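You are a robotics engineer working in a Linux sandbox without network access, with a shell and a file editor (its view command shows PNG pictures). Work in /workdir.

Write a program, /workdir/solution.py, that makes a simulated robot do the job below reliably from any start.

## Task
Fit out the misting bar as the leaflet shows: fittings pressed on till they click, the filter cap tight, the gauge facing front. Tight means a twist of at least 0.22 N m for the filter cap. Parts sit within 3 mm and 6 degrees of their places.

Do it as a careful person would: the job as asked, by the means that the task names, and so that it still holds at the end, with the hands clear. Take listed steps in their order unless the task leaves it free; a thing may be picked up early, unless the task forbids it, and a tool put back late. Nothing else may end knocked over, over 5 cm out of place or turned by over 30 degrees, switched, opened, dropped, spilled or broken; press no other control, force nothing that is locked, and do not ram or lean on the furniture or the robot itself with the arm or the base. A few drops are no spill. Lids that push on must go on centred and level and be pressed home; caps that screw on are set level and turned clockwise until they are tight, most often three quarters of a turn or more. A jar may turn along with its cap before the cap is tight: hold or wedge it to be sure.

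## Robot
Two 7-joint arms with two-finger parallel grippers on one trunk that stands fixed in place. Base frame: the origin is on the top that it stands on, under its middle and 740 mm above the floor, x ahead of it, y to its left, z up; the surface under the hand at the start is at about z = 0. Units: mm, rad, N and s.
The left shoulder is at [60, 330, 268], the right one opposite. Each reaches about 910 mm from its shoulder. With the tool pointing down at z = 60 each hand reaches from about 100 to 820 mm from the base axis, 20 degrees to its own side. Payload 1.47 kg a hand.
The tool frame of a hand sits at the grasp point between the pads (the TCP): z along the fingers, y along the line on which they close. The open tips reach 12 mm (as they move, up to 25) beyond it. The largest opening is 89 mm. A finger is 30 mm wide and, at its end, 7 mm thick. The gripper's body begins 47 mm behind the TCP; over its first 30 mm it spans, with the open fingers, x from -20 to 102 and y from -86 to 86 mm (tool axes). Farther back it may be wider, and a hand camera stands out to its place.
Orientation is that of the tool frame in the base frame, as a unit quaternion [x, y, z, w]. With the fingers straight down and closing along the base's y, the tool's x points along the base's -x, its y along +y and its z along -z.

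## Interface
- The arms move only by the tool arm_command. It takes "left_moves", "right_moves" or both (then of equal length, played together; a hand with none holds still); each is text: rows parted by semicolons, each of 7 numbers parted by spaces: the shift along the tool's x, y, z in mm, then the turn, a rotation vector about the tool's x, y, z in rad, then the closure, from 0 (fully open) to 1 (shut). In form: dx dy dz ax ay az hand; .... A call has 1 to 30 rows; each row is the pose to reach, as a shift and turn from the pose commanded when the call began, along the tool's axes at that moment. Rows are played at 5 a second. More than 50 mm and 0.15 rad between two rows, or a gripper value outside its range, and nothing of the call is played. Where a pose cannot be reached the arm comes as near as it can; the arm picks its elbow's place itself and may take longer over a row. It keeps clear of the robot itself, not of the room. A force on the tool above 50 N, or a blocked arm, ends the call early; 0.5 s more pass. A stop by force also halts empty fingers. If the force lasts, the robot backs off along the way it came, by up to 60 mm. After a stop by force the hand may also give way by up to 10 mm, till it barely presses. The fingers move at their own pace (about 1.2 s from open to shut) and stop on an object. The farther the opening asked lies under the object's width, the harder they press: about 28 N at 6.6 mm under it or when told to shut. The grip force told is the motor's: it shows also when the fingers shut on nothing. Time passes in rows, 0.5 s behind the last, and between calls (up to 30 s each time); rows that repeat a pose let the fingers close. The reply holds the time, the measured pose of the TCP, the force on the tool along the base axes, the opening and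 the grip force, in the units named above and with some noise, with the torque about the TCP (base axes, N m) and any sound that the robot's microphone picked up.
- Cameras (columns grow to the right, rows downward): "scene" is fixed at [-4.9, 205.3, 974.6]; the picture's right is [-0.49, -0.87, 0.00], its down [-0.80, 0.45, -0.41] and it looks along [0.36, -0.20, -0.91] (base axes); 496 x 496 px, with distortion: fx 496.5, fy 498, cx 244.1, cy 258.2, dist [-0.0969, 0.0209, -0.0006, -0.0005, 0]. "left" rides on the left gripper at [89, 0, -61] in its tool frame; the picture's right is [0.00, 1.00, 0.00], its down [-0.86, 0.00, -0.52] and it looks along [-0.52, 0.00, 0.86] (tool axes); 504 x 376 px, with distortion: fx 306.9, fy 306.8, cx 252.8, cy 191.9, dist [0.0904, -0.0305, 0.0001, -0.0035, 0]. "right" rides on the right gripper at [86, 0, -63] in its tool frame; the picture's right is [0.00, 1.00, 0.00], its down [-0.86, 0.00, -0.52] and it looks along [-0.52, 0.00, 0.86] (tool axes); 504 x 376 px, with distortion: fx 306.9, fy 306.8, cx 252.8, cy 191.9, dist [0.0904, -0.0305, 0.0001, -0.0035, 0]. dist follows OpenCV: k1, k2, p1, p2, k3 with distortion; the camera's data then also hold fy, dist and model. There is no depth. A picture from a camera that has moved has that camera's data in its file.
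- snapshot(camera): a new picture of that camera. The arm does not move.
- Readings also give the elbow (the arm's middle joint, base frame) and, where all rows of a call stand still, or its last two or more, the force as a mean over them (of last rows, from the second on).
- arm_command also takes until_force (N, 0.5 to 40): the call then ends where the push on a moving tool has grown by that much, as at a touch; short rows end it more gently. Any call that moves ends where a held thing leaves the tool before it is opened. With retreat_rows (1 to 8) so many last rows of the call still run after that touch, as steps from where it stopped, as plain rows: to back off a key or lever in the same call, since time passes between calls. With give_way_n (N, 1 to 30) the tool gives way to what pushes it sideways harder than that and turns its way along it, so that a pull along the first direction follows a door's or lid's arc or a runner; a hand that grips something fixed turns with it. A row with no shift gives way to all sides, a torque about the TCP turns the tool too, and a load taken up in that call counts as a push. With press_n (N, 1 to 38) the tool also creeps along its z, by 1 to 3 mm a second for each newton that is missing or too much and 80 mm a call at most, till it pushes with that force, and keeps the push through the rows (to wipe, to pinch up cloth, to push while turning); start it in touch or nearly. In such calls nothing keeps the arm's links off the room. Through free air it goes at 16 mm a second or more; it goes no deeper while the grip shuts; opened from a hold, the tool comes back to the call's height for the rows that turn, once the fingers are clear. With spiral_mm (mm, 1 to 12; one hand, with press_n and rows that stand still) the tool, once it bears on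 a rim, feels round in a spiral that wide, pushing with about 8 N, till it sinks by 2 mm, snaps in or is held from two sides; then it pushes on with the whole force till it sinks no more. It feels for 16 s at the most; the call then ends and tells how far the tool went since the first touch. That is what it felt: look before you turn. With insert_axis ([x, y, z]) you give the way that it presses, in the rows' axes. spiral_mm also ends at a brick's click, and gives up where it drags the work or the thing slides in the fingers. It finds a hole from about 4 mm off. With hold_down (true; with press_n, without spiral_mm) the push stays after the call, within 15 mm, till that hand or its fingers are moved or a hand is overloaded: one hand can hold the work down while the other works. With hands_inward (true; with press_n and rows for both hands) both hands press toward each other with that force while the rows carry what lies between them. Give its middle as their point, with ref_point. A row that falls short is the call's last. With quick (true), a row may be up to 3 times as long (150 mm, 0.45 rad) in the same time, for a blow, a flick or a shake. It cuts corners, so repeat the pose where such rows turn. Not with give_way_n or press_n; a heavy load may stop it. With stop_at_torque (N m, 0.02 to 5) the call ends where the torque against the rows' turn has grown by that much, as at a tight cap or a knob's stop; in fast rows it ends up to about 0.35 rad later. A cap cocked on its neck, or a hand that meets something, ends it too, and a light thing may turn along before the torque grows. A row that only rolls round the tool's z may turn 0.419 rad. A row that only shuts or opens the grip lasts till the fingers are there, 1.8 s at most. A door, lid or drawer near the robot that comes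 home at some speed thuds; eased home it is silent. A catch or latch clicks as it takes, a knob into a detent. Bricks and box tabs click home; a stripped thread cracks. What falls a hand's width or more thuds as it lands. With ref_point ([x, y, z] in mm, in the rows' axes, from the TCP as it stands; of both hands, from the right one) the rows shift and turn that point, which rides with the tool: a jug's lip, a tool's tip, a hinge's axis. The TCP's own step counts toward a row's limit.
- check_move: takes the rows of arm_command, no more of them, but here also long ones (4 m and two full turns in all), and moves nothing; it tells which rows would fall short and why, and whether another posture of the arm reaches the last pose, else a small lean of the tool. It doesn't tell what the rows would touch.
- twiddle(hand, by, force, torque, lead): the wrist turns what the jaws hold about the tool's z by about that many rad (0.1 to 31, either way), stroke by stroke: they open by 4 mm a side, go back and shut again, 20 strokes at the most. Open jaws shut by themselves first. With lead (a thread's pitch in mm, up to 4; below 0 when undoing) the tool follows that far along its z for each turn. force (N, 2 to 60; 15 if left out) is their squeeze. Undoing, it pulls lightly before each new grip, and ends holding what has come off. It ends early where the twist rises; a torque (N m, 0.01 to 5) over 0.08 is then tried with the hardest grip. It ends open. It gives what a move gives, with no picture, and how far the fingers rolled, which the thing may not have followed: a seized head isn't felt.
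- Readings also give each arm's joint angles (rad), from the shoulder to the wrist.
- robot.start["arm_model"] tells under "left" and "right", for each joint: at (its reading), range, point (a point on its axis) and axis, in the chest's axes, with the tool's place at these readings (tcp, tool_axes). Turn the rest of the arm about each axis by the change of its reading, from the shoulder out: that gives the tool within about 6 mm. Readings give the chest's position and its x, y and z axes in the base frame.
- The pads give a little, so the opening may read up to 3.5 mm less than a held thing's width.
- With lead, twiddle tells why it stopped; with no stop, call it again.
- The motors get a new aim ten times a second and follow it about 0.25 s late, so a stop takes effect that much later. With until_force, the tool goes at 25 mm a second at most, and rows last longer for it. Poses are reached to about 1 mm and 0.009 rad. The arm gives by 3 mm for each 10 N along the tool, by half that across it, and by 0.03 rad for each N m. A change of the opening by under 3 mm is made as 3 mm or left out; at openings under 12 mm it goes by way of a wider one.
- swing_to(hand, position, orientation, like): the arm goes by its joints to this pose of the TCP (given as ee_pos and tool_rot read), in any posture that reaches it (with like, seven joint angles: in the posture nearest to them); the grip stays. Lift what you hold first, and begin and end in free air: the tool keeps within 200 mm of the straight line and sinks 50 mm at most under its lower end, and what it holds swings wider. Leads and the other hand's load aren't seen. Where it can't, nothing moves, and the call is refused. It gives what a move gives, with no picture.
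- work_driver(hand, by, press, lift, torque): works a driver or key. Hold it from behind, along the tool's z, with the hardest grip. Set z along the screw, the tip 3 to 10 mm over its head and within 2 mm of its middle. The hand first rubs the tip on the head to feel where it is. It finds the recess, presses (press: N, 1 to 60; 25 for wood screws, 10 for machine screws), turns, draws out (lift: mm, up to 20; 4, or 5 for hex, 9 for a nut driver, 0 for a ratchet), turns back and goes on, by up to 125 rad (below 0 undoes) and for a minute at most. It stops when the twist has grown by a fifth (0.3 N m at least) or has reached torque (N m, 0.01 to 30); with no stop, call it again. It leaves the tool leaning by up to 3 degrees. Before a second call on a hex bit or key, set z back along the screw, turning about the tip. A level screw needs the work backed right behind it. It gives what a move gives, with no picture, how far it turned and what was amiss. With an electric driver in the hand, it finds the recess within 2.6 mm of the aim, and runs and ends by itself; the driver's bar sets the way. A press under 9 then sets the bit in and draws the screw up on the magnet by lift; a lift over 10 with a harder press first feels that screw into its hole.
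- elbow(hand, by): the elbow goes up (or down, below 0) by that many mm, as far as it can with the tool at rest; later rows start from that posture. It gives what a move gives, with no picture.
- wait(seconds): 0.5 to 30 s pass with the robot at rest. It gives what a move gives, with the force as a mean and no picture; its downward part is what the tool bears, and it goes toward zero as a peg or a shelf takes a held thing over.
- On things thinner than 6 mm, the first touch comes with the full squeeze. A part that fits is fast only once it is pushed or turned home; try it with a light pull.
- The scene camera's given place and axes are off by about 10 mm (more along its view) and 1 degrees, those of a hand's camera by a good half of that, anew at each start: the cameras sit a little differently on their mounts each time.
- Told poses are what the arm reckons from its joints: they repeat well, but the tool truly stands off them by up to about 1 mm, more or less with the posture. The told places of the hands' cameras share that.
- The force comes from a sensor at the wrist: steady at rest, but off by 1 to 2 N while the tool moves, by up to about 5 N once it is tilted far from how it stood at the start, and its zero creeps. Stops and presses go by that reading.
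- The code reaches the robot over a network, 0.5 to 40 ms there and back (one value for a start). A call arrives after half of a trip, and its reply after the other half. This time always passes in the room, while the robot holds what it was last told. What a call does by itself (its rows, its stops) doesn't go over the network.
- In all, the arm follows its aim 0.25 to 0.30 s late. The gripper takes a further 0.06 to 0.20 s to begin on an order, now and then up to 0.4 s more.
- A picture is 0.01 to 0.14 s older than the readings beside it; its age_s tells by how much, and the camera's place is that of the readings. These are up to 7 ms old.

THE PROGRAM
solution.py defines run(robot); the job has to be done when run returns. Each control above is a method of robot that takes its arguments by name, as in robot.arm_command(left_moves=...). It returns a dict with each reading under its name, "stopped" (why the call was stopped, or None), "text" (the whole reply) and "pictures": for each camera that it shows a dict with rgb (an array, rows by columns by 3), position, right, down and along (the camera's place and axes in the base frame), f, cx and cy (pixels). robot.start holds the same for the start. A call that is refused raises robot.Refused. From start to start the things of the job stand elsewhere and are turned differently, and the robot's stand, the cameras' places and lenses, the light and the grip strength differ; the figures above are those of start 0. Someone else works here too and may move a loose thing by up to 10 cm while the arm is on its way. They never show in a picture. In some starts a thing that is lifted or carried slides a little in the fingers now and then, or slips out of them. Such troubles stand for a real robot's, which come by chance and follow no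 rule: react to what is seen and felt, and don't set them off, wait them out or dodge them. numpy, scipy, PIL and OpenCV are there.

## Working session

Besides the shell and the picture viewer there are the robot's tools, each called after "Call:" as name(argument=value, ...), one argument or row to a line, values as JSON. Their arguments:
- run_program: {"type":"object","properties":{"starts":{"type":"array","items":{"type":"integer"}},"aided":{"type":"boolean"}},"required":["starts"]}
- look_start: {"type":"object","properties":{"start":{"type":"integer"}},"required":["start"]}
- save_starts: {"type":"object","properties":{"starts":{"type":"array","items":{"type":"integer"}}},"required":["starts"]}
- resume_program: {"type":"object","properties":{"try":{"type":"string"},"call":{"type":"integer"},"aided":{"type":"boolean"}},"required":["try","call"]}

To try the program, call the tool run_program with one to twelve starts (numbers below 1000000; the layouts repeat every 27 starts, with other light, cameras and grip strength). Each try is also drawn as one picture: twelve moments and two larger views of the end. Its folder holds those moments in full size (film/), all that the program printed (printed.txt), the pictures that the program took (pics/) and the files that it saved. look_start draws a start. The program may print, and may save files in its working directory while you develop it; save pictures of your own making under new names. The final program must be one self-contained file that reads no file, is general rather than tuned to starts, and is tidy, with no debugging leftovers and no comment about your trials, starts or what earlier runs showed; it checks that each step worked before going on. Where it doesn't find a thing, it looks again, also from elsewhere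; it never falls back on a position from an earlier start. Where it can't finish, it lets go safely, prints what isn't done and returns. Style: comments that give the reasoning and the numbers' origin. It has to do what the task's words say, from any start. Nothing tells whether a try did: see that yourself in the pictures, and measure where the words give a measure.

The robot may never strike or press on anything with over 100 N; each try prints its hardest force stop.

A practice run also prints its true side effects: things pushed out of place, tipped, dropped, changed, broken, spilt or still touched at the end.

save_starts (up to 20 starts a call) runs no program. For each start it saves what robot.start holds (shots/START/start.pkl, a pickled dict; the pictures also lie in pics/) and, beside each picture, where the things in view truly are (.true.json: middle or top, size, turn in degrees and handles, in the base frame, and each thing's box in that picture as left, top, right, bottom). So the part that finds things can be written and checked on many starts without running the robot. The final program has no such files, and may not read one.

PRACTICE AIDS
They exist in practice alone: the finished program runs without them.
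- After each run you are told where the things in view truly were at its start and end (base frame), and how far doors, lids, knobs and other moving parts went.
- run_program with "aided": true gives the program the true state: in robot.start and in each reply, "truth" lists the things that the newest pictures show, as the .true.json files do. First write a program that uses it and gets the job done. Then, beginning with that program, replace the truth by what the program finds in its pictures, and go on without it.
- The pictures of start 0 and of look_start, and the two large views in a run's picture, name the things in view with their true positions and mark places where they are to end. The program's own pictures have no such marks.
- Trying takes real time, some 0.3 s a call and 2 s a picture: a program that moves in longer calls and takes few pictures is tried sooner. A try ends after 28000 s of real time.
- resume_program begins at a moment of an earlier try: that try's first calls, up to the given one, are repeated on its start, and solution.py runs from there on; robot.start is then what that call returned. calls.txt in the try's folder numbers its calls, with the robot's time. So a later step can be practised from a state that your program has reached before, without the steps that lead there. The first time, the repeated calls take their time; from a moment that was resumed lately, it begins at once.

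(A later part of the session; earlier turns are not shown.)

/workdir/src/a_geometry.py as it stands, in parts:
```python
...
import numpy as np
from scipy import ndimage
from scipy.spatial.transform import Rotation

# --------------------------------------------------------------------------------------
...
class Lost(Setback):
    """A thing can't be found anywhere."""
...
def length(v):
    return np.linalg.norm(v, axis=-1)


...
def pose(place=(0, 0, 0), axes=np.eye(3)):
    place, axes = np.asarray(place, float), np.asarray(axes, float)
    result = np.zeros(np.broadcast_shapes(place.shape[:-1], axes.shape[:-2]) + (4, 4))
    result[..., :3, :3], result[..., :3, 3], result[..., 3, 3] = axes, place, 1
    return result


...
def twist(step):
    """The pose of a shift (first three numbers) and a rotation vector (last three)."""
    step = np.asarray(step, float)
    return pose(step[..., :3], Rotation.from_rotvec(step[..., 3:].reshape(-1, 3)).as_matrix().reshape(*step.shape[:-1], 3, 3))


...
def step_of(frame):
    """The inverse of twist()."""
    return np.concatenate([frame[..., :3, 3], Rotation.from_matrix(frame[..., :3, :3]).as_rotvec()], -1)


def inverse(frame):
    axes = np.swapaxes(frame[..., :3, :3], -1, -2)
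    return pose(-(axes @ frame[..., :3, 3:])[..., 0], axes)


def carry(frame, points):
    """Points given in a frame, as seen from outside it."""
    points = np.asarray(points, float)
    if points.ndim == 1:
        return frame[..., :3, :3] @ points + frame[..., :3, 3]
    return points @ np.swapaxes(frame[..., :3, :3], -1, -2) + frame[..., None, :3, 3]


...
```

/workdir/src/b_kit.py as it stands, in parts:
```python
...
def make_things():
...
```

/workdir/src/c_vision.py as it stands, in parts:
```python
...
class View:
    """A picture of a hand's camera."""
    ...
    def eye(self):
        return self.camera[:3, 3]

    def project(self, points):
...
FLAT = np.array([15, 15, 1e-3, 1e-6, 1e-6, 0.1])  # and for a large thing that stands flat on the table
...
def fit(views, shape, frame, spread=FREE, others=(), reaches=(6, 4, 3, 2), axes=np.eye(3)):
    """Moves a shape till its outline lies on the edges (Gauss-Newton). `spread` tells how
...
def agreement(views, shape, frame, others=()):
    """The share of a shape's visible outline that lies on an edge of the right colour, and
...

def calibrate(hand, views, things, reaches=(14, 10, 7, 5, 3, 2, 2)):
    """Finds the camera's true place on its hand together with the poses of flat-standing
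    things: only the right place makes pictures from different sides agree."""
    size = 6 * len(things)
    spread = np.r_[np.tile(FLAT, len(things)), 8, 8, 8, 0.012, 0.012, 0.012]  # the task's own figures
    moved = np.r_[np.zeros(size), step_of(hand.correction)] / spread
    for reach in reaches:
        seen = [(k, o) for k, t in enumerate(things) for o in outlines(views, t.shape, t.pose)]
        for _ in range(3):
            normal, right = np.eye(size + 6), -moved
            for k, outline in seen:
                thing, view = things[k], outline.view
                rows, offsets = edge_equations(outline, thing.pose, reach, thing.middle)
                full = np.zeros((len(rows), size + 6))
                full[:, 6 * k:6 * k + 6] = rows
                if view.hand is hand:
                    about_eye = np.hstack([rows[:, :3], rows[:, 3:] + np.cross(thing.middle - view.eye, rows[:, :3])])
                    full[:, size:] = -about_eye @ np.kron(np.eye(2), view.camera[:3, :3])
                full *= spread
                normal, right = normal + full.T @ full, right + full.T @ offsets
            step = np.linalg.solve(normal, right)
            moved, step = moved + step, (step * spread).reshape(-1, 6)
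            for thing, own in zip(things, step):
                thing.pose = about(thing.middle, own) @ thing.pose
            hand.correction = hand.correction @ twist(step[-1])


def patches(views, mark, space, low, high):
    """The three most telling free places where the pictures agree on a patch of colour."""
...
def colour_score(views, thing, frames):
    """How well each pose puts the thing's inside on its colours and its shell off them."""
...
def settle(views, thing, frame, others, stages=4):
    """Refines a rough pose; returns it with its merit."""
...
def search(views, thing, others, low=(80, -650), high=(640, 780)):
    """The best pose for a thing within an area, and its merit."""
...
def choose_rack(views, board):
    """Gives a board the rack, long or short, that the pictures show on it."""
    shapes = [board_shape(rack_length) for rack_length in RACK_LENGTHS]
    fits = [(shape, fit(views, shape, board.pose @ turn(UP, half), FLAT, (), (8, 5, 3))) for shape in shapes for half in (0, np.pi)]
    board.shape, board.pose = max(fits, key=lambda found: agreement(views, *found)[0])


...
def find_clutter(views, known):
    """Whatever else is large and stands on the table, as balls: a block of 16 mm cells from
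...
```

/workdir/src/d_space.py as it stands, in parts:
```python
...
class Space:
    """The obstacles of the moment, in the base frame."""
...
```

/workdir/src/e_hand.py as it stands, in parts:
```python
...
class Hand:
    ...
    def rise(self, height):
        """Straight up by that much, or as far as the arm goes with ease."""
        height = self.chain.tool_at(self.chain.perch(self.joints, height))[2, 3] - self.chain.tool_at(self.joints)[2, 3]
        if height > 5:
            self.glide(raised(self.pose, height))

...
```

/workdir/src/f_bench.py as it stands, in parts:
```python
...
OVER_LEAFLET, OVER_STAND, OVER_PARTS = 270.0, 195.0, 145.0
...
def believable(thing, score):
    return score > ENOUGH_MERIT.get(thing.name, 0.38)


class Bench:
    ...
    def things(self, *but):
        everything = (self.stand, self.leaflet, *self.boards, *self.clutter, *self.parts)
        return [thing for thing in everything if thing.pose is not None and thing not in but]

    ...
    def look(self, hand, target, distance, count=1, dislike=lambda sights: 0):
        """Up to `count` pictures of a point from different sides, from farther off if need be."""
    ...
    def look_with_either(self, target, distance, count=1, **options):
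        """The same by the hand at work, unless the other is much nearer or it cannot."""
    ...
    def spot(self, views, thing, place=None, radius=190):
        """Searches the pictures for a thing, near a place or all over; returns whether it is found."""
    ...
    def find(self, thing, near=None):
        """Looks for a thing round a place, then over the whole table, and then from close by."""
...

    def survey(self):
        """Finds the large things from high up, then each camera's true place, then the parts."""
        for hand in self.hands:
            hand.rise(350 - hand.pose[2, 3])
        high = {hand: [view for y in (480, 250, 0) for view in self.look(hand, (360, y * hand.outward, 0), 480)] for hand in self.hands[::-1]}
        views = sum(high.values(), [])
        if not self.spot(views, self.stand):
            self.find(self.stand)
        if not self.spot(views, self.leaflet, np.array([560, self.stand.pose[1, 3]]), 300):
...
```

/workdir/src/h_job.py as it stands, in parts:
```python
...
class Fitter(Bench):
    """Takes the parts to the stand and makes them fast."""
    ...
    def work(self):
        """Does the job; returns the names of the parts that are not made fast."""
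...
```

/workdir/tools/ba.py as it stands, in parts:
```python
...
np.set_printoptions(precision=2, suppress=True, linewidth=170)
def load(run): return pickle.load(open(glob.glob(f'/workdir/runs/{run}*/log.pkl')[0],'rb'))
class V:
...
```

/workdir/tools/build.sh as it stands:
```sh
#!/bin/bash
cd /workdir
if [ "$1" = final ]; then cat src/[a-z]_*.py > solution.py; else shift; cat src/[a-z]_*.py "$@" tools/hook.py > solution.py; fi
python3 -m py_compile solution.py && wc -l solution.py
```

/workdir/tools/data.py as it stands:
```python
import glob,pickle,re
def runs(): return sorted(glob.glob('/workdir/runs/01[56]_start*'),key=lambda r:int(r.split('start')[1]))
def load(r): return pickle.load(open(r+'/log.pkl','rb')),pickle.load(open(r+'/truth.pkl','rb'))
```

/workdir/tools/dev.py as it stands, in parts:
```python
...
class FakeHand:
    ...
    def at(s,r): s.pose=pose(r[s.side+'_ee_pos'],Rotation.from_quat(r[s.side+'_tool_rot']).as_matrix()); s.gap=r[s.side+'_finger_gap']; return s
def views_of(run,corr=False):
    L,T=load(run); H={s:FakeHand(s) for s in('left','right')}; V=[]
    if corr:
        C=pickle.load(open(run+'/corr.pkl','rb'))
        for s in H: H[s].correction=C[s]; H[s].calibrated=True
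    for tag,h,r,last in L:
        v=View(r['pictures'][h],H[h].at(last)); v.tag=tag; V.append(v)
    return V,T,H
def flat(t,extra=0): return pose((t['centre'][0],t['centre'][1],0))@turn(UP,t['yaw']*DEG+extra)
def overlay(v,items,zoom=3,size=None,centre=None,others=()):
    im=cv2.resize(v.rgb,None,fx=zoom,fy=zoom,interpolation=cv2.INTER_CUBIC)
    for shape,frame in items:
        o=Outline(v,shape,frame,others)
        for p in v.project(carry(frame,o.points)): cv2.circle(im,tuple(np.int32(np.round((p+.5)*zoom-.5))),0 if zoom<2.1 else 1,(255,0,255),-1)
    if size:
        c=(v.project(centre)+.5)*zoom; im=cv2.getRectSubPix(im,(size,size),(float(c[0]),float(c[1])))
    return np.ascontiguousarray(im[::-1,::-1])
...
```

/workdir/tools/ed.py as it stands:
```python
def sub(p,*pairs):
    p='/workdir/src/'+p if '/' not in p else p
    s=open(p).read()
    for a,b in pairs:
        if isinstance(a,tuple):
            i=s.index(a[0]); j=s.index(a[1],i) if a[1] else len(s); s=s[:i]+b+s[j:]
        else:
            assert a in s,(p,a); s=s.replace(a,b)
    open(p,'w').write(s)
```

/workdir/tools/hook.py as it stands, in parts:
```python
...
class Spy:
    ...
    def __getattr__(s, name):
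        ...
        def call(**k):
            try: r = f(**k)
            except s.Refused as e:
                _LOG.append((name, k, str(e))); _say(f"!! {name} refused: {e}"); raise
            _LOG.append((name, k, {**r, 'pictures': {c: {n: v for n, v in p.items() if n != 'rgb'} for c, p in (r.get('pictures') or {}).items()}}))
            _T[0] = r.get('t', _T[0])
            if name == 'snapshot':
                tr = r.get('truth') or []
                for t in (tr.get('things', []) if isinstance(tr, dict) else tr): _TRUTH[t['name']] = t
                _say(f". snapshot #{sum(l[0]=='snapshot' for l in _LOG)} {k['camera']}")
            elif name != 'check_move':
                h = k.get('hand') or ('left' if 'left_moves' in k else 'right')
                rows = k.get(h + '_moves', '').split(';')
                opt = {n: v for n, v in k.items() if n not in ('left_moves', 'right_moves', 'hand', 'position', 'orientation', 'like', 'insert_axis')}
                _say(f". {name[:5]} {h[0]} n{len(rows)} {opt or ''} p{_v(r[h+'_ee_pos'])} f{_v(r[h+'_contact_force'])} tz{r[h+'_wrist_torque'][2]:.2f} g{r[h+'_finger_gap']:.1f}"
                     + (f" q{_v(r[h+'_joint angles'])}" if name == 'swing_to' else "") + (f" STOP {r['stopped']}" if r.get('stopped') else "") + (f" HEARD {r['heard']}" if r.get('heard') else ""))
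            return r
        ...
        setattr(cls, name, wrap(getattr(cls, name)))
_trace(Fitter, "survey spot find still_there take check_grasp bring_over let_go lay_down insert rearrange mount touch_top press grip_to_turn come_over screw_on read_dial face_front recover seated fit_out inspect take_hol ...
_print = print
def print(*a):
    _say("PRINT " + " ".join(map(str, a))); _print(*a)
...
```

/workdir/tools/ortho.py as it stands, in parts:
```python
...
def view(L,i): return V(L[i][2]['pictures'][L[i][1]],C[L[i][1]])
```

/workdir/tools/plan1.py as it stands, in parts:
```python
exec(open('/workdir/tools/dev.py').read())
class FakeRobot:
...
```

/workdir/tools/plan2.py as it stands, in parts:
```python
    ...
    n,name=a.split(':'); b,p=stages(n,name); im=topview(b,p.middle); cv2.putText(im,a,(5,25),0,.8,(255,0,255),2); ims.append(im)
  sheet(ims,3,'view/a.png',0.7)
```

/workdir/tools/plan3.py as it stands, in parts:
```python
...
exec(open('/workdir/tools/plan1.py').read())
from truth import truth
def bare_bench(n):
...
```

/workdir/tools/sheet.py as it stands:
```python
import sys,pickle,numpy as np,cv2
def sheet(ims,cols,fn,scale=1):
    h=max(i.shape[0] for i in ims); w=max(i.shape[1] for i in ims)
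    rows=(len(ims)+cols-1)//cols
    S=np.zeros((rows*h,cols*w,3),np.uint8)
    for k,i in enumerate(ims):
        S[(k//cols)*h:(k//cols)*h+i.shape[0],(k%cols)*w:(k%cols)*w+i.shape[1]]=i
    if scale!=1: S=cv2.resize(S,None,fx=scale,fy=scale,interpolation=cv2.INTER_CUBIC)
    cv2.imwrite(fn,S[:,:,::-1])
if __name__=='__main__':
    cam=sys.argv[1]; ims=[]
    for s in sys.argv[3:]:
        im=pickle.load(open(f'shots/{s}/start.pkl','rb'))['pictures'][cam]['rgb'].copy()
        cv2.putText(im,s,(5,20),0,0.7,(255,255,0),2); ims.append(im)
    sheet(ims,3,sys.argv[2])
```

Call:
run_program(
  starts=[0],
  aided=true,
)

```text
start 0: the program crashed; ended at 76 s after 48 calls; force stops 0; side effects: none; picture: runs/020_start0/film.png
truly, at the start (base frame, mm): misting bar stand middle [277.0, -33.0, 37.0], turned 179.0 degrees; filter screen middle [267.0, -199.0, 34.0], turned 42.0 degrees; red riser pipe middle [332.0, 173.0, 14.0], turned -149.0 degrees; red mist nozzle middle [323.0, 242.0, 18.0], turned -90.0 degrees; yellow riser pipe middle [390.0, 290.0, 61.0], turned -90.0 degrees; yellow mist nozzle middle [467.0, 238.0, 9.0], turned 13.0 degrees; green riser pipe middle [390.0, 350.0, 74.0], turned -90.0 degrees; green mist nozzle middle [317.0, 316.0, 18.0], turned 132.0 degrees; filter cap middle [300.0, -348.0, 22.0], turned -96.0 degrees; pressure gauge middle [379.0, -357.0, 47.0], turned -96.0 degrees; end stopper middle [224.0, -357.0, 20.0], turned -29.0 degrees; tap grip middle [415.0, 152.0, 8.0], turned -116.0 degrees; hose coupling middle [173.0, 258.0, 13.0], turned -177.0 degrees; leaflet middle [568.0, -20.0, 133.0], turned -85.0 degrees; ware board middle [310.0, 290.0, 13.0], turned -90.0 degrees
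truly, at the end (base frame, mm): misting bar stand middle [277.0, -33.0, 37.0], turned 179.0 degrees; filter screen middle [267.0, -199.0, 34.0], turned 42.0 degrees; red riser pipe middle [332.0, 173.0, 14.0], turned -149.0 degrees; red mist nozzle middle [323.0, 242.0, 18.0], turned -90.0 degrees; yellow riser pipe middle [390.0, 290.0, 61.0], turned -90.0 degrees; yellow mist nozzle middle [467.0, 238.0, 9.0], turned 13.0 degrees; green riser pipe middle [390.0, 350.0, 74.0], turned -90.0 degrees; green mist nozzle middle [317.0, 316.0, 18.0], turned 132.0 degrees; filter cap middle [300.0, -348.0, 22.0], turned -96.0 degrees; pressure gauge middle [379.0, -357.0, 47.0], turned -96.0 degrees; end stopper middle [224.0, -357.0, 20.0], turned -29.0 degrees; tap grip middle [415.0, 152.0, 8.0], turned -116.0 degrees; hose coupling middle [173.0, 258.0, 13.0], turned -177.0 degrees; ware board middle [305.0, -303.0, 13.0], turned -96.0 degrees; leaflet middle [568.0, -20.0, 133.0], turned -85.0 degrees; tea towel middle [283.0, -554.0, 18.0], its own corners [[276.0, -541.0, 1.0], [230.0, -646.0, 5.0], [239.0, -639.0, 14.0], [391.0, -478.0, 1.0]], 30% lying open
Traceback (most recent call last):
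  File "solution.py", line 2094, in run
    try: _run(Spy(robot))
         ~~~~^^^^^^^^^^^^
  File "solution.py", line 2017, in run
    undone = Fitter(robot).work()
  File "solution.py", line 2006, in work
    self.catch_up(self.survey())
                  ~~~~~~~~~~~^^
  File "solution.py", line 2077, in g
    try: r = f(self, *a, **k)
             ~^^^^^^^^^^^^^^^
  File "solution.py", line 1403, in survey
    self.find(self.stand)
    ~~~~~~~~~^^^^^^^^^^^^
  File "solution.py", line 2077, in g
    try: r = f(self, *a, **k)
             ~^^^^^^^^^^^^^^^
  File "solution.py", line 1374, in find
    raise Lost(f"the {thing.name} is nowhere to be seen")
<run_path>.Lost: the stand is nowhere to be seen
```

```bash
cd /workdir; cut -c1-170 runs/020_start0/trace.txt | head -90
```

```text
   0 t   0.0 c    4 survey()
   1 t   6.1 c    4   . swing l n1  p[117.5 585.3 376.0] f[0.1 0.4 0.1] tz0.02 g88.8 q[-0.7 -0.5 -0.4 2.0 -0.3 1.9 -2.4]
   2 t   9.0 c    4   . swing l n1  p[-185.8 444.6 342.1] f[-0.1 0.5 -0.5] tz-0.05 g88.8 q[-2.6 -0.1 -0.1 1.9 -0.0 2.1 -2.4]
   3 t  10.8 c    4   . swing r n1  p[416.7 -486.4 390.1] f[0.4 0.2 0.5] tz0.03 g88.8 q[-0.5 -0.1 -0.0 1.6 0.2 1.8 -2.1]
   4 t  10.8 c    4   . snapshot #1 right
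   5 t  13.1 c    4   . swing r n1  p[370.9 -269.3 394.1] f[0.4 0.2 0.2] tz0.02 g88.8 q[-0.0 -0.4 0.0 2.0 0.3 1.7 -2.1]
   6 t  13.1 c    4   . snapshot #2 right
   7 t  14.3 c    4   . swing r n1  p[427.9 -117.5 370.2] f[0.8 0.8 0.1] tz0.09 g88.8 q[0.2 -0.1 0.0 1.8 0.6 1.6 -1.9]
   8 t  14.3 c    4   . snapshot #3 right
   9 t  17.6 c    4   . swing r n1  p[234.2 -625.4 339.9] f[0.7 -0.7 0.4] tz0.06 g88.8 q[-1.2 -0.1 -0.1 1.8 0.3 1.9 -1.9]
  10 t  20.8 c    4   . swing r n1  p[-185.4 -445.0 342.9] f[0.4 -1.7 -0.9] tz0.16 g88.8 q[-2.6 -0.1 -0.1 1.9 -0.0 2.1 -1.9]
  11 t  23.2 c    4   . swing l n1  p[221.2 479.6 369.2] f[0.0 0.3 -0.7] tz-0.02 g88.8 q[-1.4 -1.2 -0.0 2.6 0.6 1.6 -1.3]
  12 t  23.2 c    4   . snapshot #4 left
  13 t  24.7 c    4   . swing l n1  p[290.7 369.5 369.3] f[0.0 0.6 -0.4] tz-0.02 g88.8 q[-0.8 -0.9 -0.0 2.4 0.6 1.8 -1.8]
  14 t  24.7 c    4   . snapshot #5 left
  15 t  26.8 c    4   . swing l n1  p[429.4 119.3 368.5] f[-0.2 0.5 0.0] tz0.06 g88.8 q[0.2 -0.1 0.0 1.8 0.6 1.6 -1.9]
  16 t  26.8 c    4   . snapshot #6 left
  16 t  26.8 c    4   spot((.,.,.,.,.,.), stand)
  16 t  26.8 c    5   spot -> False
  16 t  26.8 c    5   find(stand)
  17 t  29.5 c    5     . swing l n1  p[313.4 173.9 370.0] f[-0.1 -0.2 0.1] tz0.01 g88.8 q[0.3 -0.6 -0.0 2.2 0.3 1.6 -1.8]
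  18 t  29.5 c    5     . snapshot #7 left
  19 t  32.3 c    5     . swing l n1  p[473.9 109.1 324.6] f[-0.2 0.0 0.3] tz0.01 g88.8 q[0.4 0.2 0.0 1.5 0.1 1.7 -0.1]
  20 t  32.3 c    5     . snapshot #8 left
  21 t  34.3 c    6     . swing l n1  p[391.9 309.9 321.6] f[-0.1 0.2 0.1] tz0.02 g88.8 q[-0.1 -0.4 -0.0 2.1 0.2 1.6 0.9]
  22 t  34.3 c    6     . snapshot #9 left
  22 t  34.3 c    6     spot((.,.,.), stand, [300.0 150.0 0.0], 230.00)
  22 t  34.3 c    6     spot -> True err[4.7 -5.1] yaw-0.8 at[282 -38 37]
  23 t  37.2 c    6     . swing l n1  p[264.7 -9.6 334.7] f[-0.3 0.3 0.1] tz0.00 g88.8 q[1.0 -0.5 0.0 2.3 0.0 1.0 -0.0]
  24 t  37.2 c    6     . snapshot #10 left
  25 t  39.6 c    6     . swing l n1  p[286.6 64.5 318.3] f[-0.2 0.5 -0.4] tz0.00 g88.8 q[0.8 -0.7 0.0 2.5 0.1 1.1 1.3]
  26 t  39.6 c    6     . snapshot #11 left
  27 t  43.5 c    7     . swing l n1  p[190.8 9.0 319.0] f[-0.2 0.1 -0.3] tz0.01 g88.8 q[1.2 -0.7 0.0 2.5 -0.1 1.1 -1.4]
  28 t  43.5 c    7     . snapshot #12 left
  28 t  43.5 c    7     spot((.,.,.), stand, [281.7 -38.1 37.0], 190.00)
  28 t  43.5 c    7     spot -> False
  29 t  46.2 c    7     . swing l n1  p[314.4 -126.9 370.0] f[0.1 0.3 -0.1] tz0.01 g88.8 q[1.0 0.0 -0.0 1.6 0.3 1.3 -1.2]
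  30 t  46.2 c    7     . snapshot #13 left
  31 t  48.4 c    7     . swing l n1  p[177.0 -19.7 324.2] f[-0.2 0.1 -0.3] tz0.01 g88.8 q[1.3 -0.6 0.0 2.4 -0.1 1.1 -2.4]
  32 t  48.4 c    7     . snapshot #14 left
  33 t  52.6 c    8     . swing l n1  p[434.2 -59.7 333.3] f[-0.2 0.1 -0.1] tz0.02 g88.8 q[0.7 0.2 -0.1 1.6 0.3 1.4 0.6]
  34 t  52.6 c    8     . snapshot #15 left
  34 t  52.6 c    8     spot((.,.,.), stand, [300.0 -150.0 0.0], 230.00)
  34 t  52.6 c    8     spot -> False
  35 t  56.0 c    8     . swing l n1  p[354.8 406.9 366.0] f[0.1 -0.4 -0.1] tz0.00 g88.8 q[-0.1 -0.5 0.0 2.1 -0.3 1.7 1.5]
  36 t  56.0 c    8     . snapshot #16 left
  37 t  59.1 c    8     . swing l n1  p[166.0 510.4 333.6] f[-0.2 0.1 -0.3] tz0.00 g88.8 q[-1.3 -0.8 -0.0 2.4 0.2 1.8 1.9]
  38 t  59.1 c    8     . snapshot #17 left
  39 t  62.5 c    8     . swing l n1  p[289.5 258.7 333.4] f[-0.1 -0.4 -0.2] tz0.00 g88.8 q[0.6 -0.8 0.0 2.4 -0.3 1.6 -0.4]
  40 t  62.5 c    8     . snapshot #18 left
  40 t  62.5 c    9     spot((.,.,.), stand, [300.0 420.0 0.0], 230.00)
  40 t  62.5 c    9     spot -> False
  41 t  65.9 c    9     . swing l n1  p[149.0 560.5 341.2] f[0.0 -0.1 0.1] tz0.01 g88.8 q[-1.0 -0.5 -0.0 2.1 -0.2 1.8 -0.4]
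  42 t  68.5 c    9     . swing l n1  p[-185.7 444.5 343.0] f[0.0 0.3 -0.5] tz-0.03 g88.8 q[-2.6 -0.1 -0.1 1.9 -0.0 2.1 -0.4]
  43 t  70.7 c    9     . swing r n1  p[169.1 -419.7 346.8] f[0.1 -1.2 -0.9] tz0.09 g88.8 q[-2.0 -1.4 -0.0 2.6 0.6 2.1 -1.8]
  44 t  70.7 c    9     . snapshot #19 right
  45 t  74.1 c    9     . swing r n1  p[426.4 -468.5 345.1] f[0.5 0.2 0.6] tz0.02 g88.8 q[-0.5 -0.1 -0.0 1.8 0.2 1.7 -1.0]
  46 t  74.1 c    9     . snapshot #20 right
  47 t  76.0 c    9     . swing r n1  p[349.4 -246.0 323.5] f[0.0 0.8 -0.3] tz0.01 g88.8 q[0.4 -0.4 0.0 2.1 -0.2 1.6 -1.1]
  48 t  76.0 c    9     . snapshot #21 right
  48 t  76.0 c    9     spot((.,.,.), stand, [300.0 -420.0 0.0], 230.00)
  48 t  76.0 c    9     spot -> False
  48 t  76.0 c    9   find XX Lost: the stand is nowhere to be seen
  48 t  76.0 c    9 survey XX Lost: the stand is nowhere to be seen
  48 t  76.0 c    9 Traceback (most recent call last):
  File "solution.py", line 2094, in run
    try: _run(Spy(robot))
         ~~~~^^^^^^^^^^^^
  File "solution.py", line 2017, in run
    undone = Fitter(robot).work()
  File "solution.py", line 2006, in work
    self.catch_up(self.survey())
                  ~~~~~~~~~~~^^
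  File "solution.py", line 2077, in g
    try: r = f(self, *a, **k)
             ~^^^^^^^^^^^^^^^
  File "solution.py", line 1403, in survey
    self.find(self.stand)
    ~~~~~~~~~^^^^^^^^^^^^
  File "solution.py", line 2077, in g
    try: r = f(self, *a, **k)
             ~^^^^^^^^^^^^^^^
  File "solution.py", line 1374, in find
    raise Lost(f"the {thing.name} is nowhere to be seen")
<run_path>.Lost: the stand is nowhere to be seen
```

```bash
cd /workdir; ls tools; cat > tools/replay.py <<'E'
"""exec this; replay(run, upto) re-runs the present sources on a recorded try and returns the Fitter at that call."""
exec(open('/workdir/tools/dev.py').read())
import re as _re
class Stop(BaseException): pass
def load_run(run):
    run=glob.glob(f'/workdir/runs/{run}*')[0] if not run.startswith('/') else run
    start,log=pickle.load(open(run+'/log.pkl','rb'))
    fs=iter(sorted((f for f in glob.glob(run+'/pics/*.png') if not os.path.basename(f).startswith('000_')),key=lambda f:int(os.path.basename(f).split('_')[0])))
    for c,p in start['pictures'].items(): p['rgb']=cv2.imread(f'{run}/pics/000_{c}.png')[:,:,::-1]
    for name,k,r in log:
        if name=='snapshot': r['file']=next(fs)
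    return start,log
def with_rgb(r):
    if 'file' in r:
        r={**r,'pictures':{c:{**p,'rgb':cv2.imread(r['file'])[:,:,::-1]} for c,p in r['pictures'].items()}}
    return r
class ReplayRobot:
    class Refused(Exception): pass
    def __init__(s,run,upto=None): s.start,s.log=load_run(run); s.n=0; s.upto=len(s.log) if upto is None else upto
    def __getattr__(s,name):
        def call(**k):
            if s.n>=s.upto: raise Stop('end')
            nm,kk,r=s.log[s.n]
            if nm!=name: raise Stop(f'diverged at {s.n}: {name} vs {nm}')
            s.n+=1
            if isinstance(r,str): raise s.Refused(r)
            return with_rgb(r)
        return call
def replay(run,upto=None):
    rb=ReplayRobot(run,upto); b=Fitter(rb)
    try: b.work()
    except (Stop,Setback) as e: print('replay:',repr(e),rb.n); b.tb=e.__traceback__
    return b
def local_of(b,fn):
    tb=b.tb; out=None
    while tb:
        if tb.tb_frame.f_code.co_name==fn: out=tb.tb_frame.f_locals
        tb=tb.tb_next
    return out
def all_views(run,hands=None):
    start,log=load_run(run); H=hands or {s:FakeHand(s) for s in('left','right')}; last=start; V=[]
    for i,(name,k,r) in enumerate(log):
        if name=='snapshot':
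            v=View(with_rgb(r)['pictures'][k['camera']],H[k['camera']].at(last)); v.call=i+1; v.truth={t['name']:t for t in r.get('truth',[])}; V.append(v)
        elif name!='check_move' and not isinstance(r,str): last=r
    return V,H
E
cat > /tmp/t.py <<'E'
exec(open('/workdir/tools/replay.py').read())
V,H=all_views('020_start0')
stand,boards,leaflet,parts=make_things()
T=V[6].truth; P=flat(T['misting bar stand'])
for vs in (V[:6],V[6:9],V[9:12],V[12:15]):
    f,s=search(vs,stand,[]); print(s, None if f is None else step_of(inverse(P)@f), agreement(vs,stand.shape,P), colour_score(vs,stand,P), patches(vs,stand.marks[0],Space([]),(80,-650),(640,780)))
    g,s=settle(vs,stand,P,[]); print('   from truth',s,agreement(vs,stand.shape,g), colour_score(vs,stand,g))
sheet([overlay(v,[(stand.shape,P)],zoom=1) for v in V[:12]],4,'view/a.png',0.75)
E
python3 /tmp/t.py; cat tools/test_flat.py 2>/dev/null | head -40
```

```text
ba.py
build.sh
data.py
dbg.py
dev.py
ed.py
g1.py
g2.py
hook.py
label.py
m1.py
ortho.py
par.sh
pixels.py
plan1.py
plan2.py
plan3.py
pres.py
refine_stand.py
sheet.py
showlabel.py
showlog.py
t1.py
test_parts.py
truth.py
0.34548232857443406 [-0.69 -2.5  -0.   -0.   -0.   -0.03] (np.float64(0.23340678931194436), np.float64(2.3401347475884027)) 0.391860119360456 [[326.4 -73.6  50. ]
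 [392.4 348.8  50. ]
 [326.4 322.4  50. ]]
   from truth 0.34544989659808384 (np.float64(0.30950822793059507), np.float64(2.347166799680766)) 0.3813915652655726
0.38203367692918433 [-4.59  5.05 -0.   -0.   -0.   -0.01] (np.float64(0.1646725783452718), np.float64(2.1277224240789527)) 0.3262181595946365 [[330.8 -69.2  50. ]
 [392.4 357.6  50. ]
 [286.8 656.8  50. ]]
   from truth 0.38893316199253686 (np.float64(0.36479040854109956), np.float64(2.0627310262342924)) 0.41307591544397415
0.2854694415460898 [-3.18  8.9  -0.   -0.   -0.   -0.01] (np.float64(0.09286661037376588), np.float64(3.0)) 0.25472779714265786 [[326.4 -73.6  50. ]
 [638.8  67.2  50. ]]
   from truth 0.2642626572075311 (np.float64(0.2081192212535511), np.float64(3.0)) 0.32040609316151114
0.3006903360756062 [ 8.83 -4.07 -0.   -0.    0.   -0.01] (np.float64(0.14758580003125818), np.float64(3.0)) 0.24088595729462609 [[ 322.   -73.6   50. ]
 [ 515.6 -100.    50. ]]
   from truth 0.23073869025510593 (np.float64(0.1741596529448063), np.float64(3.0)) 0.2873177275654056
```

View /workdir/view/a.png

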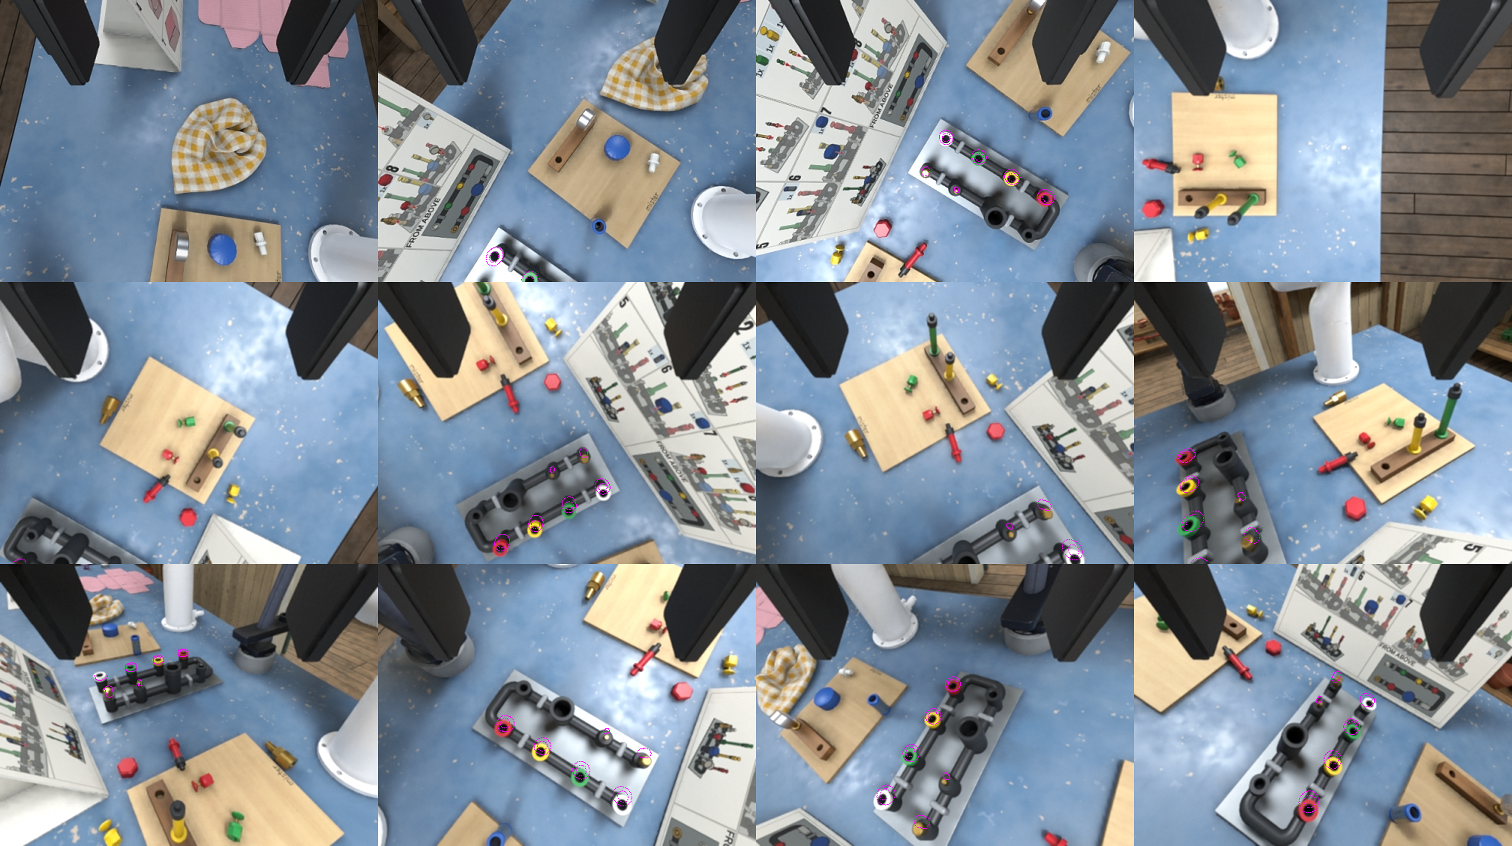

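```bash
cd /workdir; python3 - <<'E'
exec(open('tools/ed.py').read())
sub('a_geometry.py',("from scipy import ndimage\n","from scipy import ndimage\nfrom scipy.optimize import least_squares\n"))
sub('c_vision.py',('def calibrate(hand, views','''MOUNT = np.array([8, 8, 8, 0.012, 0.012, 0.012])  # how far a camera may sit off its told place, by the task's figures


def reconcile(hand, sightings, thing):
    """A first guess at a camera's true place, from the poses that single pictures give a thing."""
    first = sightings[0][1]
    pixels = np.array([view.project(carry(frame, thing.shape.middles)) for view, frame in sightings])

    def misfit(moved):
        hand.correction, thing.pose = twist(moved[:6] * MOUNT), first @ twist(moved[6:] * FLAT)
        seen = np.array([view.project(carry(thing.pose, thing.shape.middles)) for view, _ in sightings])
        return np.r_[(seen - pixels).ravel() / 5, moved]

    misfit(least_squares(misfit, np.zeros(12), loss="soft_l1").x)


def calibrate(hand, views'''),
("    spread = np.r_[np.tile(FLAT, len(things)), 8, 8, 8, 0.012, 0.012, 0.012]  # the task's own figures","    spread = np.r_[np.tile(FLAT, len(things)), MOUNT]"),
("reaches=(14, 10, 7, 5, 3, 2, 2)):","reaches=(8, 5, 3, 2, 2)):"))
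E
cat > /tmp/t.py <<'E'
exec(open('/workdir/tools/replay.py').read())
for run in runs()[int(sys.argv[1])::2]:
    V,T,H=views_of(run); stand,boards,leaflet,parts=make_things(); P=flat(T['misting bar stand'])
    if run==runs()[0]: print([(v.hand.side[0],v.tag) for v in V])
    out=run[-8:]
    hi=[v for v in V if v.eye[2]>420][:6]
    res=[search([v],stand,[]) for v in V if v.eye[2]>400]
    ok=[s for f,s in res if f is not None and length(f[:3,3]-P[:3,3])<30]; bad=[s for f,s in res if f is not None and length(f[:3,3]-P[:3,3])>=30]
    print(out,len(hi),'true',np.round(ok,2),'false',np.round(max(bad,default=0),2))
    f,s=search(hi,leaflet,[]); leaflet.pose=f; print('   leaflet',round(s,2),err(leaflet,T))
    for b,sg in zip(boards,(1,-1)):
        c=P[:2,3]+[0,330*sg]; f,s=search(hi,b,[leaflet],c-200,c+200); b.pose=f; print('   board',round(s,2),err(b,T))
E
tools/par.sh /tmp/t.py
```

```text
[('r', 'high'), ('r', 'high'), ('r', 'high'), ('r', 'stand'), ('r', 'stand'), ('r', 'stand'), ('r', 'board'), ('r', 'board'), ('r', 'board'), ('r', 'board'), ('r', 'filter screen'), ('r', 'filter cap'), ('r', 'pressure gauge'), ('r', 'end stopper'), ('l', 'high'), ('l', 'high'), ('l', 'high'), ('l', 'stand'), ('l', 'stand'), ('l', 'stand'), ('l', 'stand'), ('l', 'stand'), ('l', 'board'), ('l', 'board'), ('l', 'board'), ('l', 'board'), ('l', 'red riser pipe'), ('l', 'red mist nozzle'), ('l', 'yellow mist nozzle'), ('l', 'green mist nozzle'), ('l', 'tap grip'), ('l', 'hose coupling')]
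5_start1 6 true [0.54 0.64] false 0.13
   leaflet 0.53 [-1.59 -2.48  0.38]
   board 0.51 [-2.01 -2.18  0.22]
   board 0.61 [-2.76 -6.76 -0.39]
6_start6 6 true [0.49 0.66] false 0.14
   leaflet 0.5 [ 6.51 -5.69  0.38]
   board 0.53 [ 6.38 -3.49 -0.17]
   board 0.52 [ 5.32 -6.78 -0.88]
6_start8 6 true [0.49 0.54] false 0.13
   leaflet 0.34 [-29.92   2.07  -1.21]
   board 0.49 [3.8  4.34 0.93]
   board 0.48 [ 2.91 -4.65 -0.24]
_start10 6 true [0.58 0.6 ] false 0.13
   leaflet 0.39 [ 3.71  6.41 -2.35]
   board 0.51 [8.4  7.29 0.52]
   board 0.61 [-4.95  2.97  0.45]
_start13 6 true [0.63 0.55] false 0.13
   leaflet 0.49 [ 2.27 -2.27 -0.2 ]
   board 0.4 [-0.69  3.68  0.17]
   board 0.6 [-0.08 -2.75 -0.21]
_start19 6 true [0.51 0.56] false 0.12
   leaflet 0.48 [ 80.62 894.14   1.71]
   board 0.54 [ 0.71 -5.09 -0.2 ]
   board 0.57 [-5.72 -2.81 -0.95]
_start22 6 true [0.46 0.62] false 0.13
   leaflet 0.47 [2.65 5.51 0.78]
   board 0.5 [-5.22  8.89  1.41]
   board 0.48 [ 3.22  1.41 -0.12]
6_start3 6 true [0.57 0.53] false 0.14
   leaflet 0.45 [10.61 -3.87  0.04]
   board 0.42 [4.37 6.33 0.41]
   board 0.65 [ 7.31 -7.85 -0.48]
6_start7 6 true [0.59 0.32 0.56] false 0.11
   leaflet 0.52 [1.94 2.54 0.13]
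   board 0.48 [ 0.24  6.39 -0.3 ]
   board 0.5 [ 3.43  1.57 -0.21]
6_start9 6 true [0.66 0.65] false 0.27
   leaflet 0.45 [ 9.78 -2.07 -0.8 ]
   board 0.52 [11.95  3.02 -0.74]
   board 0.48 [6.39 2.74 0.75]
_start12 6 true [0.58 0.62] false 0.12
   leaflet 0.51 [ 4.74 -6.2   0.03]
   board 0.62 [ 4.05 -0.05  0.03]
   board 0.63 [ 3.2  -5.45 -0.4 ]
_start16 6 true [0.35 0.68 0.54] false 0.11
   leaflet 0.41 [ 1.64  0.02 -2.3 ]
   board 0.57 [ 6.61 -6.2  -0.32]
   board 0.57 [-2.93  0.18 -0.35]
_start20 6 true [0.55 0.62] false 0.14
   leaflet 0.48 [-0.49  2.13  0.  ]
   board 0.57 [-3.55  3.89  0.31]
   board 0.62 [-2.21 -2.33 -0.01]
_start24 6 true [0.59 0.47] false 0.13
   leaflet 0.45 [-0.69  3.5  -0.64]
   board 0.53 [-3.79 -6.3  -0.29]
   board 0.58 [-1.63  3.89  0.18]
```

```bash
cd /workdir; python3 - <<'E'
exec(open('tools/ed.py').read())
sub('f_bench.py',(("    def survey(self)",None),'''    def sight_stand(self, views):
        """The poses that single pictures give the stand, best first. Till the cameras are
        calibrated, pictures from different sides disagree too much to be used together."""
        found = sorted(((view, *search([view], self.stand, [])) for view in views), key=lambda f: -f[2])
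        return [(view, frame) for view, frame, score in found if believable(self.stand, score)]

    def locate_stand(self, views):
        for y in (0, 250, -250, None):
            for _, self.stand.pose in self.sight_stand(views):
                return
            views = [] if y is None else self.look_with_either((300, y, 0), 460, 2)
        raise Lost("the stand is nowhere to be seen")

    def adjust_camera(self, hand):
        """Calibrates a hand's camera on the stand; returns the pictures."""
        for _ in range(3):
            sightings = self.sight_stand(self.look(hand, self.stand.middle, 290, 5))
            views = [view for view, _ in sightings]
            if len(views) >= 3:
                reconcile(hand, sightings, self.stand)
                calibrate(hand, views, [self.stand])
                if all(agreement([view], self.stand.shape, self.stand.pose)[0] > 0.3 for view in views):
                    return views
            hand.correction = pose()
            self.locate_stand(views[-1:])
        raise Lost(f"the {hand.side} camera's pictures of the stand don't agree")

    def survey(self):
        """Finds the large things from high up, then each camera's true place, then the parts.
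        Returns the parts that were not found."""
        for hand in self.hands:
            hand.rise(350 - hand.pose[2, 3])
        views = [view for hand in self.hands[::-1] for y in (480, 250, 0) for view in self.look(hand, (360, y * hand.outward, 0), 480)]
        self.locate_stand(views)
        if not self.spot(views, self.leaflet, np.array([560, self.stand.pose[1, 3]]), 300):
            self.find(self.leaflet, self.stand.middle + 280 * X)
        for hand, board in zip(self.hands, self.boards):
            if not self.spot(views, board, self.stand.middle + 330 * hand.outward * Y, 200):
                self.find(board)
        self.clutter, self.floor = [find_clutter(views, self.things())], OVER_PARTS
        for hand, board in zip(self.hands, self.boards):
            own = self.adjust_camera(hand) + self.look(hand, board.middle, 380, 4)
            choose_rack(own[-4:], board)
            calibrate(hand, own, [self.stand, board])
            hand.calibrated = True
            views += own
        self.leaflet.pose = fit(views, self.leaflet.shape, self.leaflet.pose, FLAT * 2, (), (20, 12, 8, 5, 3))
        self.clutter = []
        self.clutter = [find_clutter(views, self.things())]
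        missing = [part for part in self.parts if not self.spot(views, part)]
        self.floor = 0.0
        return missing
'''))
sub('/workdir/tools/hook.py',("survey spot","survey adjust_camera spot"))
E
tools/build.sh dev
```

```text
2137 solution.py
```

Call:
run_program(
  starts=[0],
  aided=true,
)

```text
start 0: the program ran to its end; ended at 1325 s after 1184 calls; force stops 0; side effects: mist nozzle red on the floor; picture: runs/021_start0/film.png
truly, at the start (base frame, mm): misting bar stand middle [277.0, -33.0, 37.0], turned 179.0 degrees; filter screen middle [267.0, -199.0, 34.0], turned 42.0 degrees; red riser pipe middle [332.0, 173.0, 14.0], turned -149.0 degrees; red mist nozzle middle [323.0, 242.0, 18.0], turned -90.0 degrees; yellow riser pipe middle [390.0, 290.0, 61.0], turned -90.0 degrees; yellow mist nozzle middle [467.0, 238.0, 9.0], turned 13.0 degrees; green riser pipe middle [390.0, 350.0, 74.0], turned -90.0 degrees; green mist nozzle middle [317.0, 316.0, 18.0], turned 132.0 degrees; filter cap middle [300.0, -348.0, 22.0], turned -96.0 degrees; pressure gauge middle [379.0, -357.0, 47.0], turned -96.0 degrees; end stopper middle [224.0, -357.0, 20.0], turned -29.0 degrees; tap grip middle [415.0, 152.0, 8.0], turned -116.0 degrees; hose coupling middle [173.0, 258.0, 13.0], turned -177.0 degrees; leaflet middle [568.0, -20.0, 133.0], turned -85.0 degrees; ware board middle [310.0, 290.0, 13.0], turned -90.0 degrees
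truly, at the end (base frame, mm): misting bar stand middle [277.0, -33.0, 37.0], turned 179.0 degrees; filter screen middle [268.0, -199.0, 34.0], turned 42.0 degrees; red riser pipe middle [187.0, -68.0, 75.0], turned -101.0 degrees; red mist nozzle middle [-742.0, 384.0, -731.0], turned 79.0 degrees; yellow riser pipe middle [291.0, -20.0, 44.0], turned -72.0 degrees; yellow mist nozzle middle [467.0, 238.0, 9.0], turned 13.0 degrees; green riser pipe middle [327.0, -70.0, 100.0], turned 162.0 degrees; green mist nozzle middle [327.0, -70.0, 170.0], turned 30.0 degrees; filter cap middle [300.0, -348.0, 22.0], turned -96.0 degrees; pressure gauge middle [178.0, 4.0, 73.0], turned 179.0 degrees; end stopper middle [151.0, -301.0, 11.0], turned 46.0 degrees; tap grip middle [333.0, 2.0, 55.0], turned 59.0 degrees; hose coupling middle [398.0, 1.0, 71.0], turned 79.0 degrees
green riser: the green riser is not to be seen between the pads
yellow riser: the yellow riser is not in its seat
yellow riser: the yellow riser is nowhere to be seen
yellow riser: the yellow riser is nowhere to be seen
red nozzle: the red nozzle can't be brought to its place as it is held
red nozzle: the red nozzle can't be brought to its place as it is held
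red nozzle: the red nozzle is nowhere to be seen
stopper: no free way for the right hand
stopper: the stopper is not to be seen between the pads
stopper: the right arm finds no way to its rest
stopper: the stopper is not to be seen between the pads
stopper: the right arm finds no way to its rest
stopper: the stopper is not to be seen between the pads
stopper: the right arm finds no way to its rest
stopper: the stopper is not to be seen between the pads
stopper: the right arm finds no way to its rest
stopper: the stopper is not to be seen between the pads
stopper: the right arm finds no way to its rest
stopper: the stopper is not to be seen between the pads
screen: the right arm finds no way to its rest
screen: the stopper is not to be seen between the pads
screen: the right arm finds no way to its rest
screen: the stopper is not to be seen between the pads
screen: the right arm finds no way to its rest
screen: the stopper is not to be seen between the pads
screen: the right arm finds no way to its rest
screen: the stopper is not to be seen between the pads
screen: the right arm finds no way to its rest
screen: the stopper is not to be seen between the pads
screen: the right arm finds no way to its rest
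screen: the stopper is not to be seen between the pads
gauge: the gauge is not to be seen between the pads
gauge: the gauge is not to be seen between the pads
gauge: the gauge is not to be seen between the pads
gauge: the gauge is not to be seen between the pads
Not done: yellow riser, yellow nozzle, red nozzle, stopper, screen, cap
```

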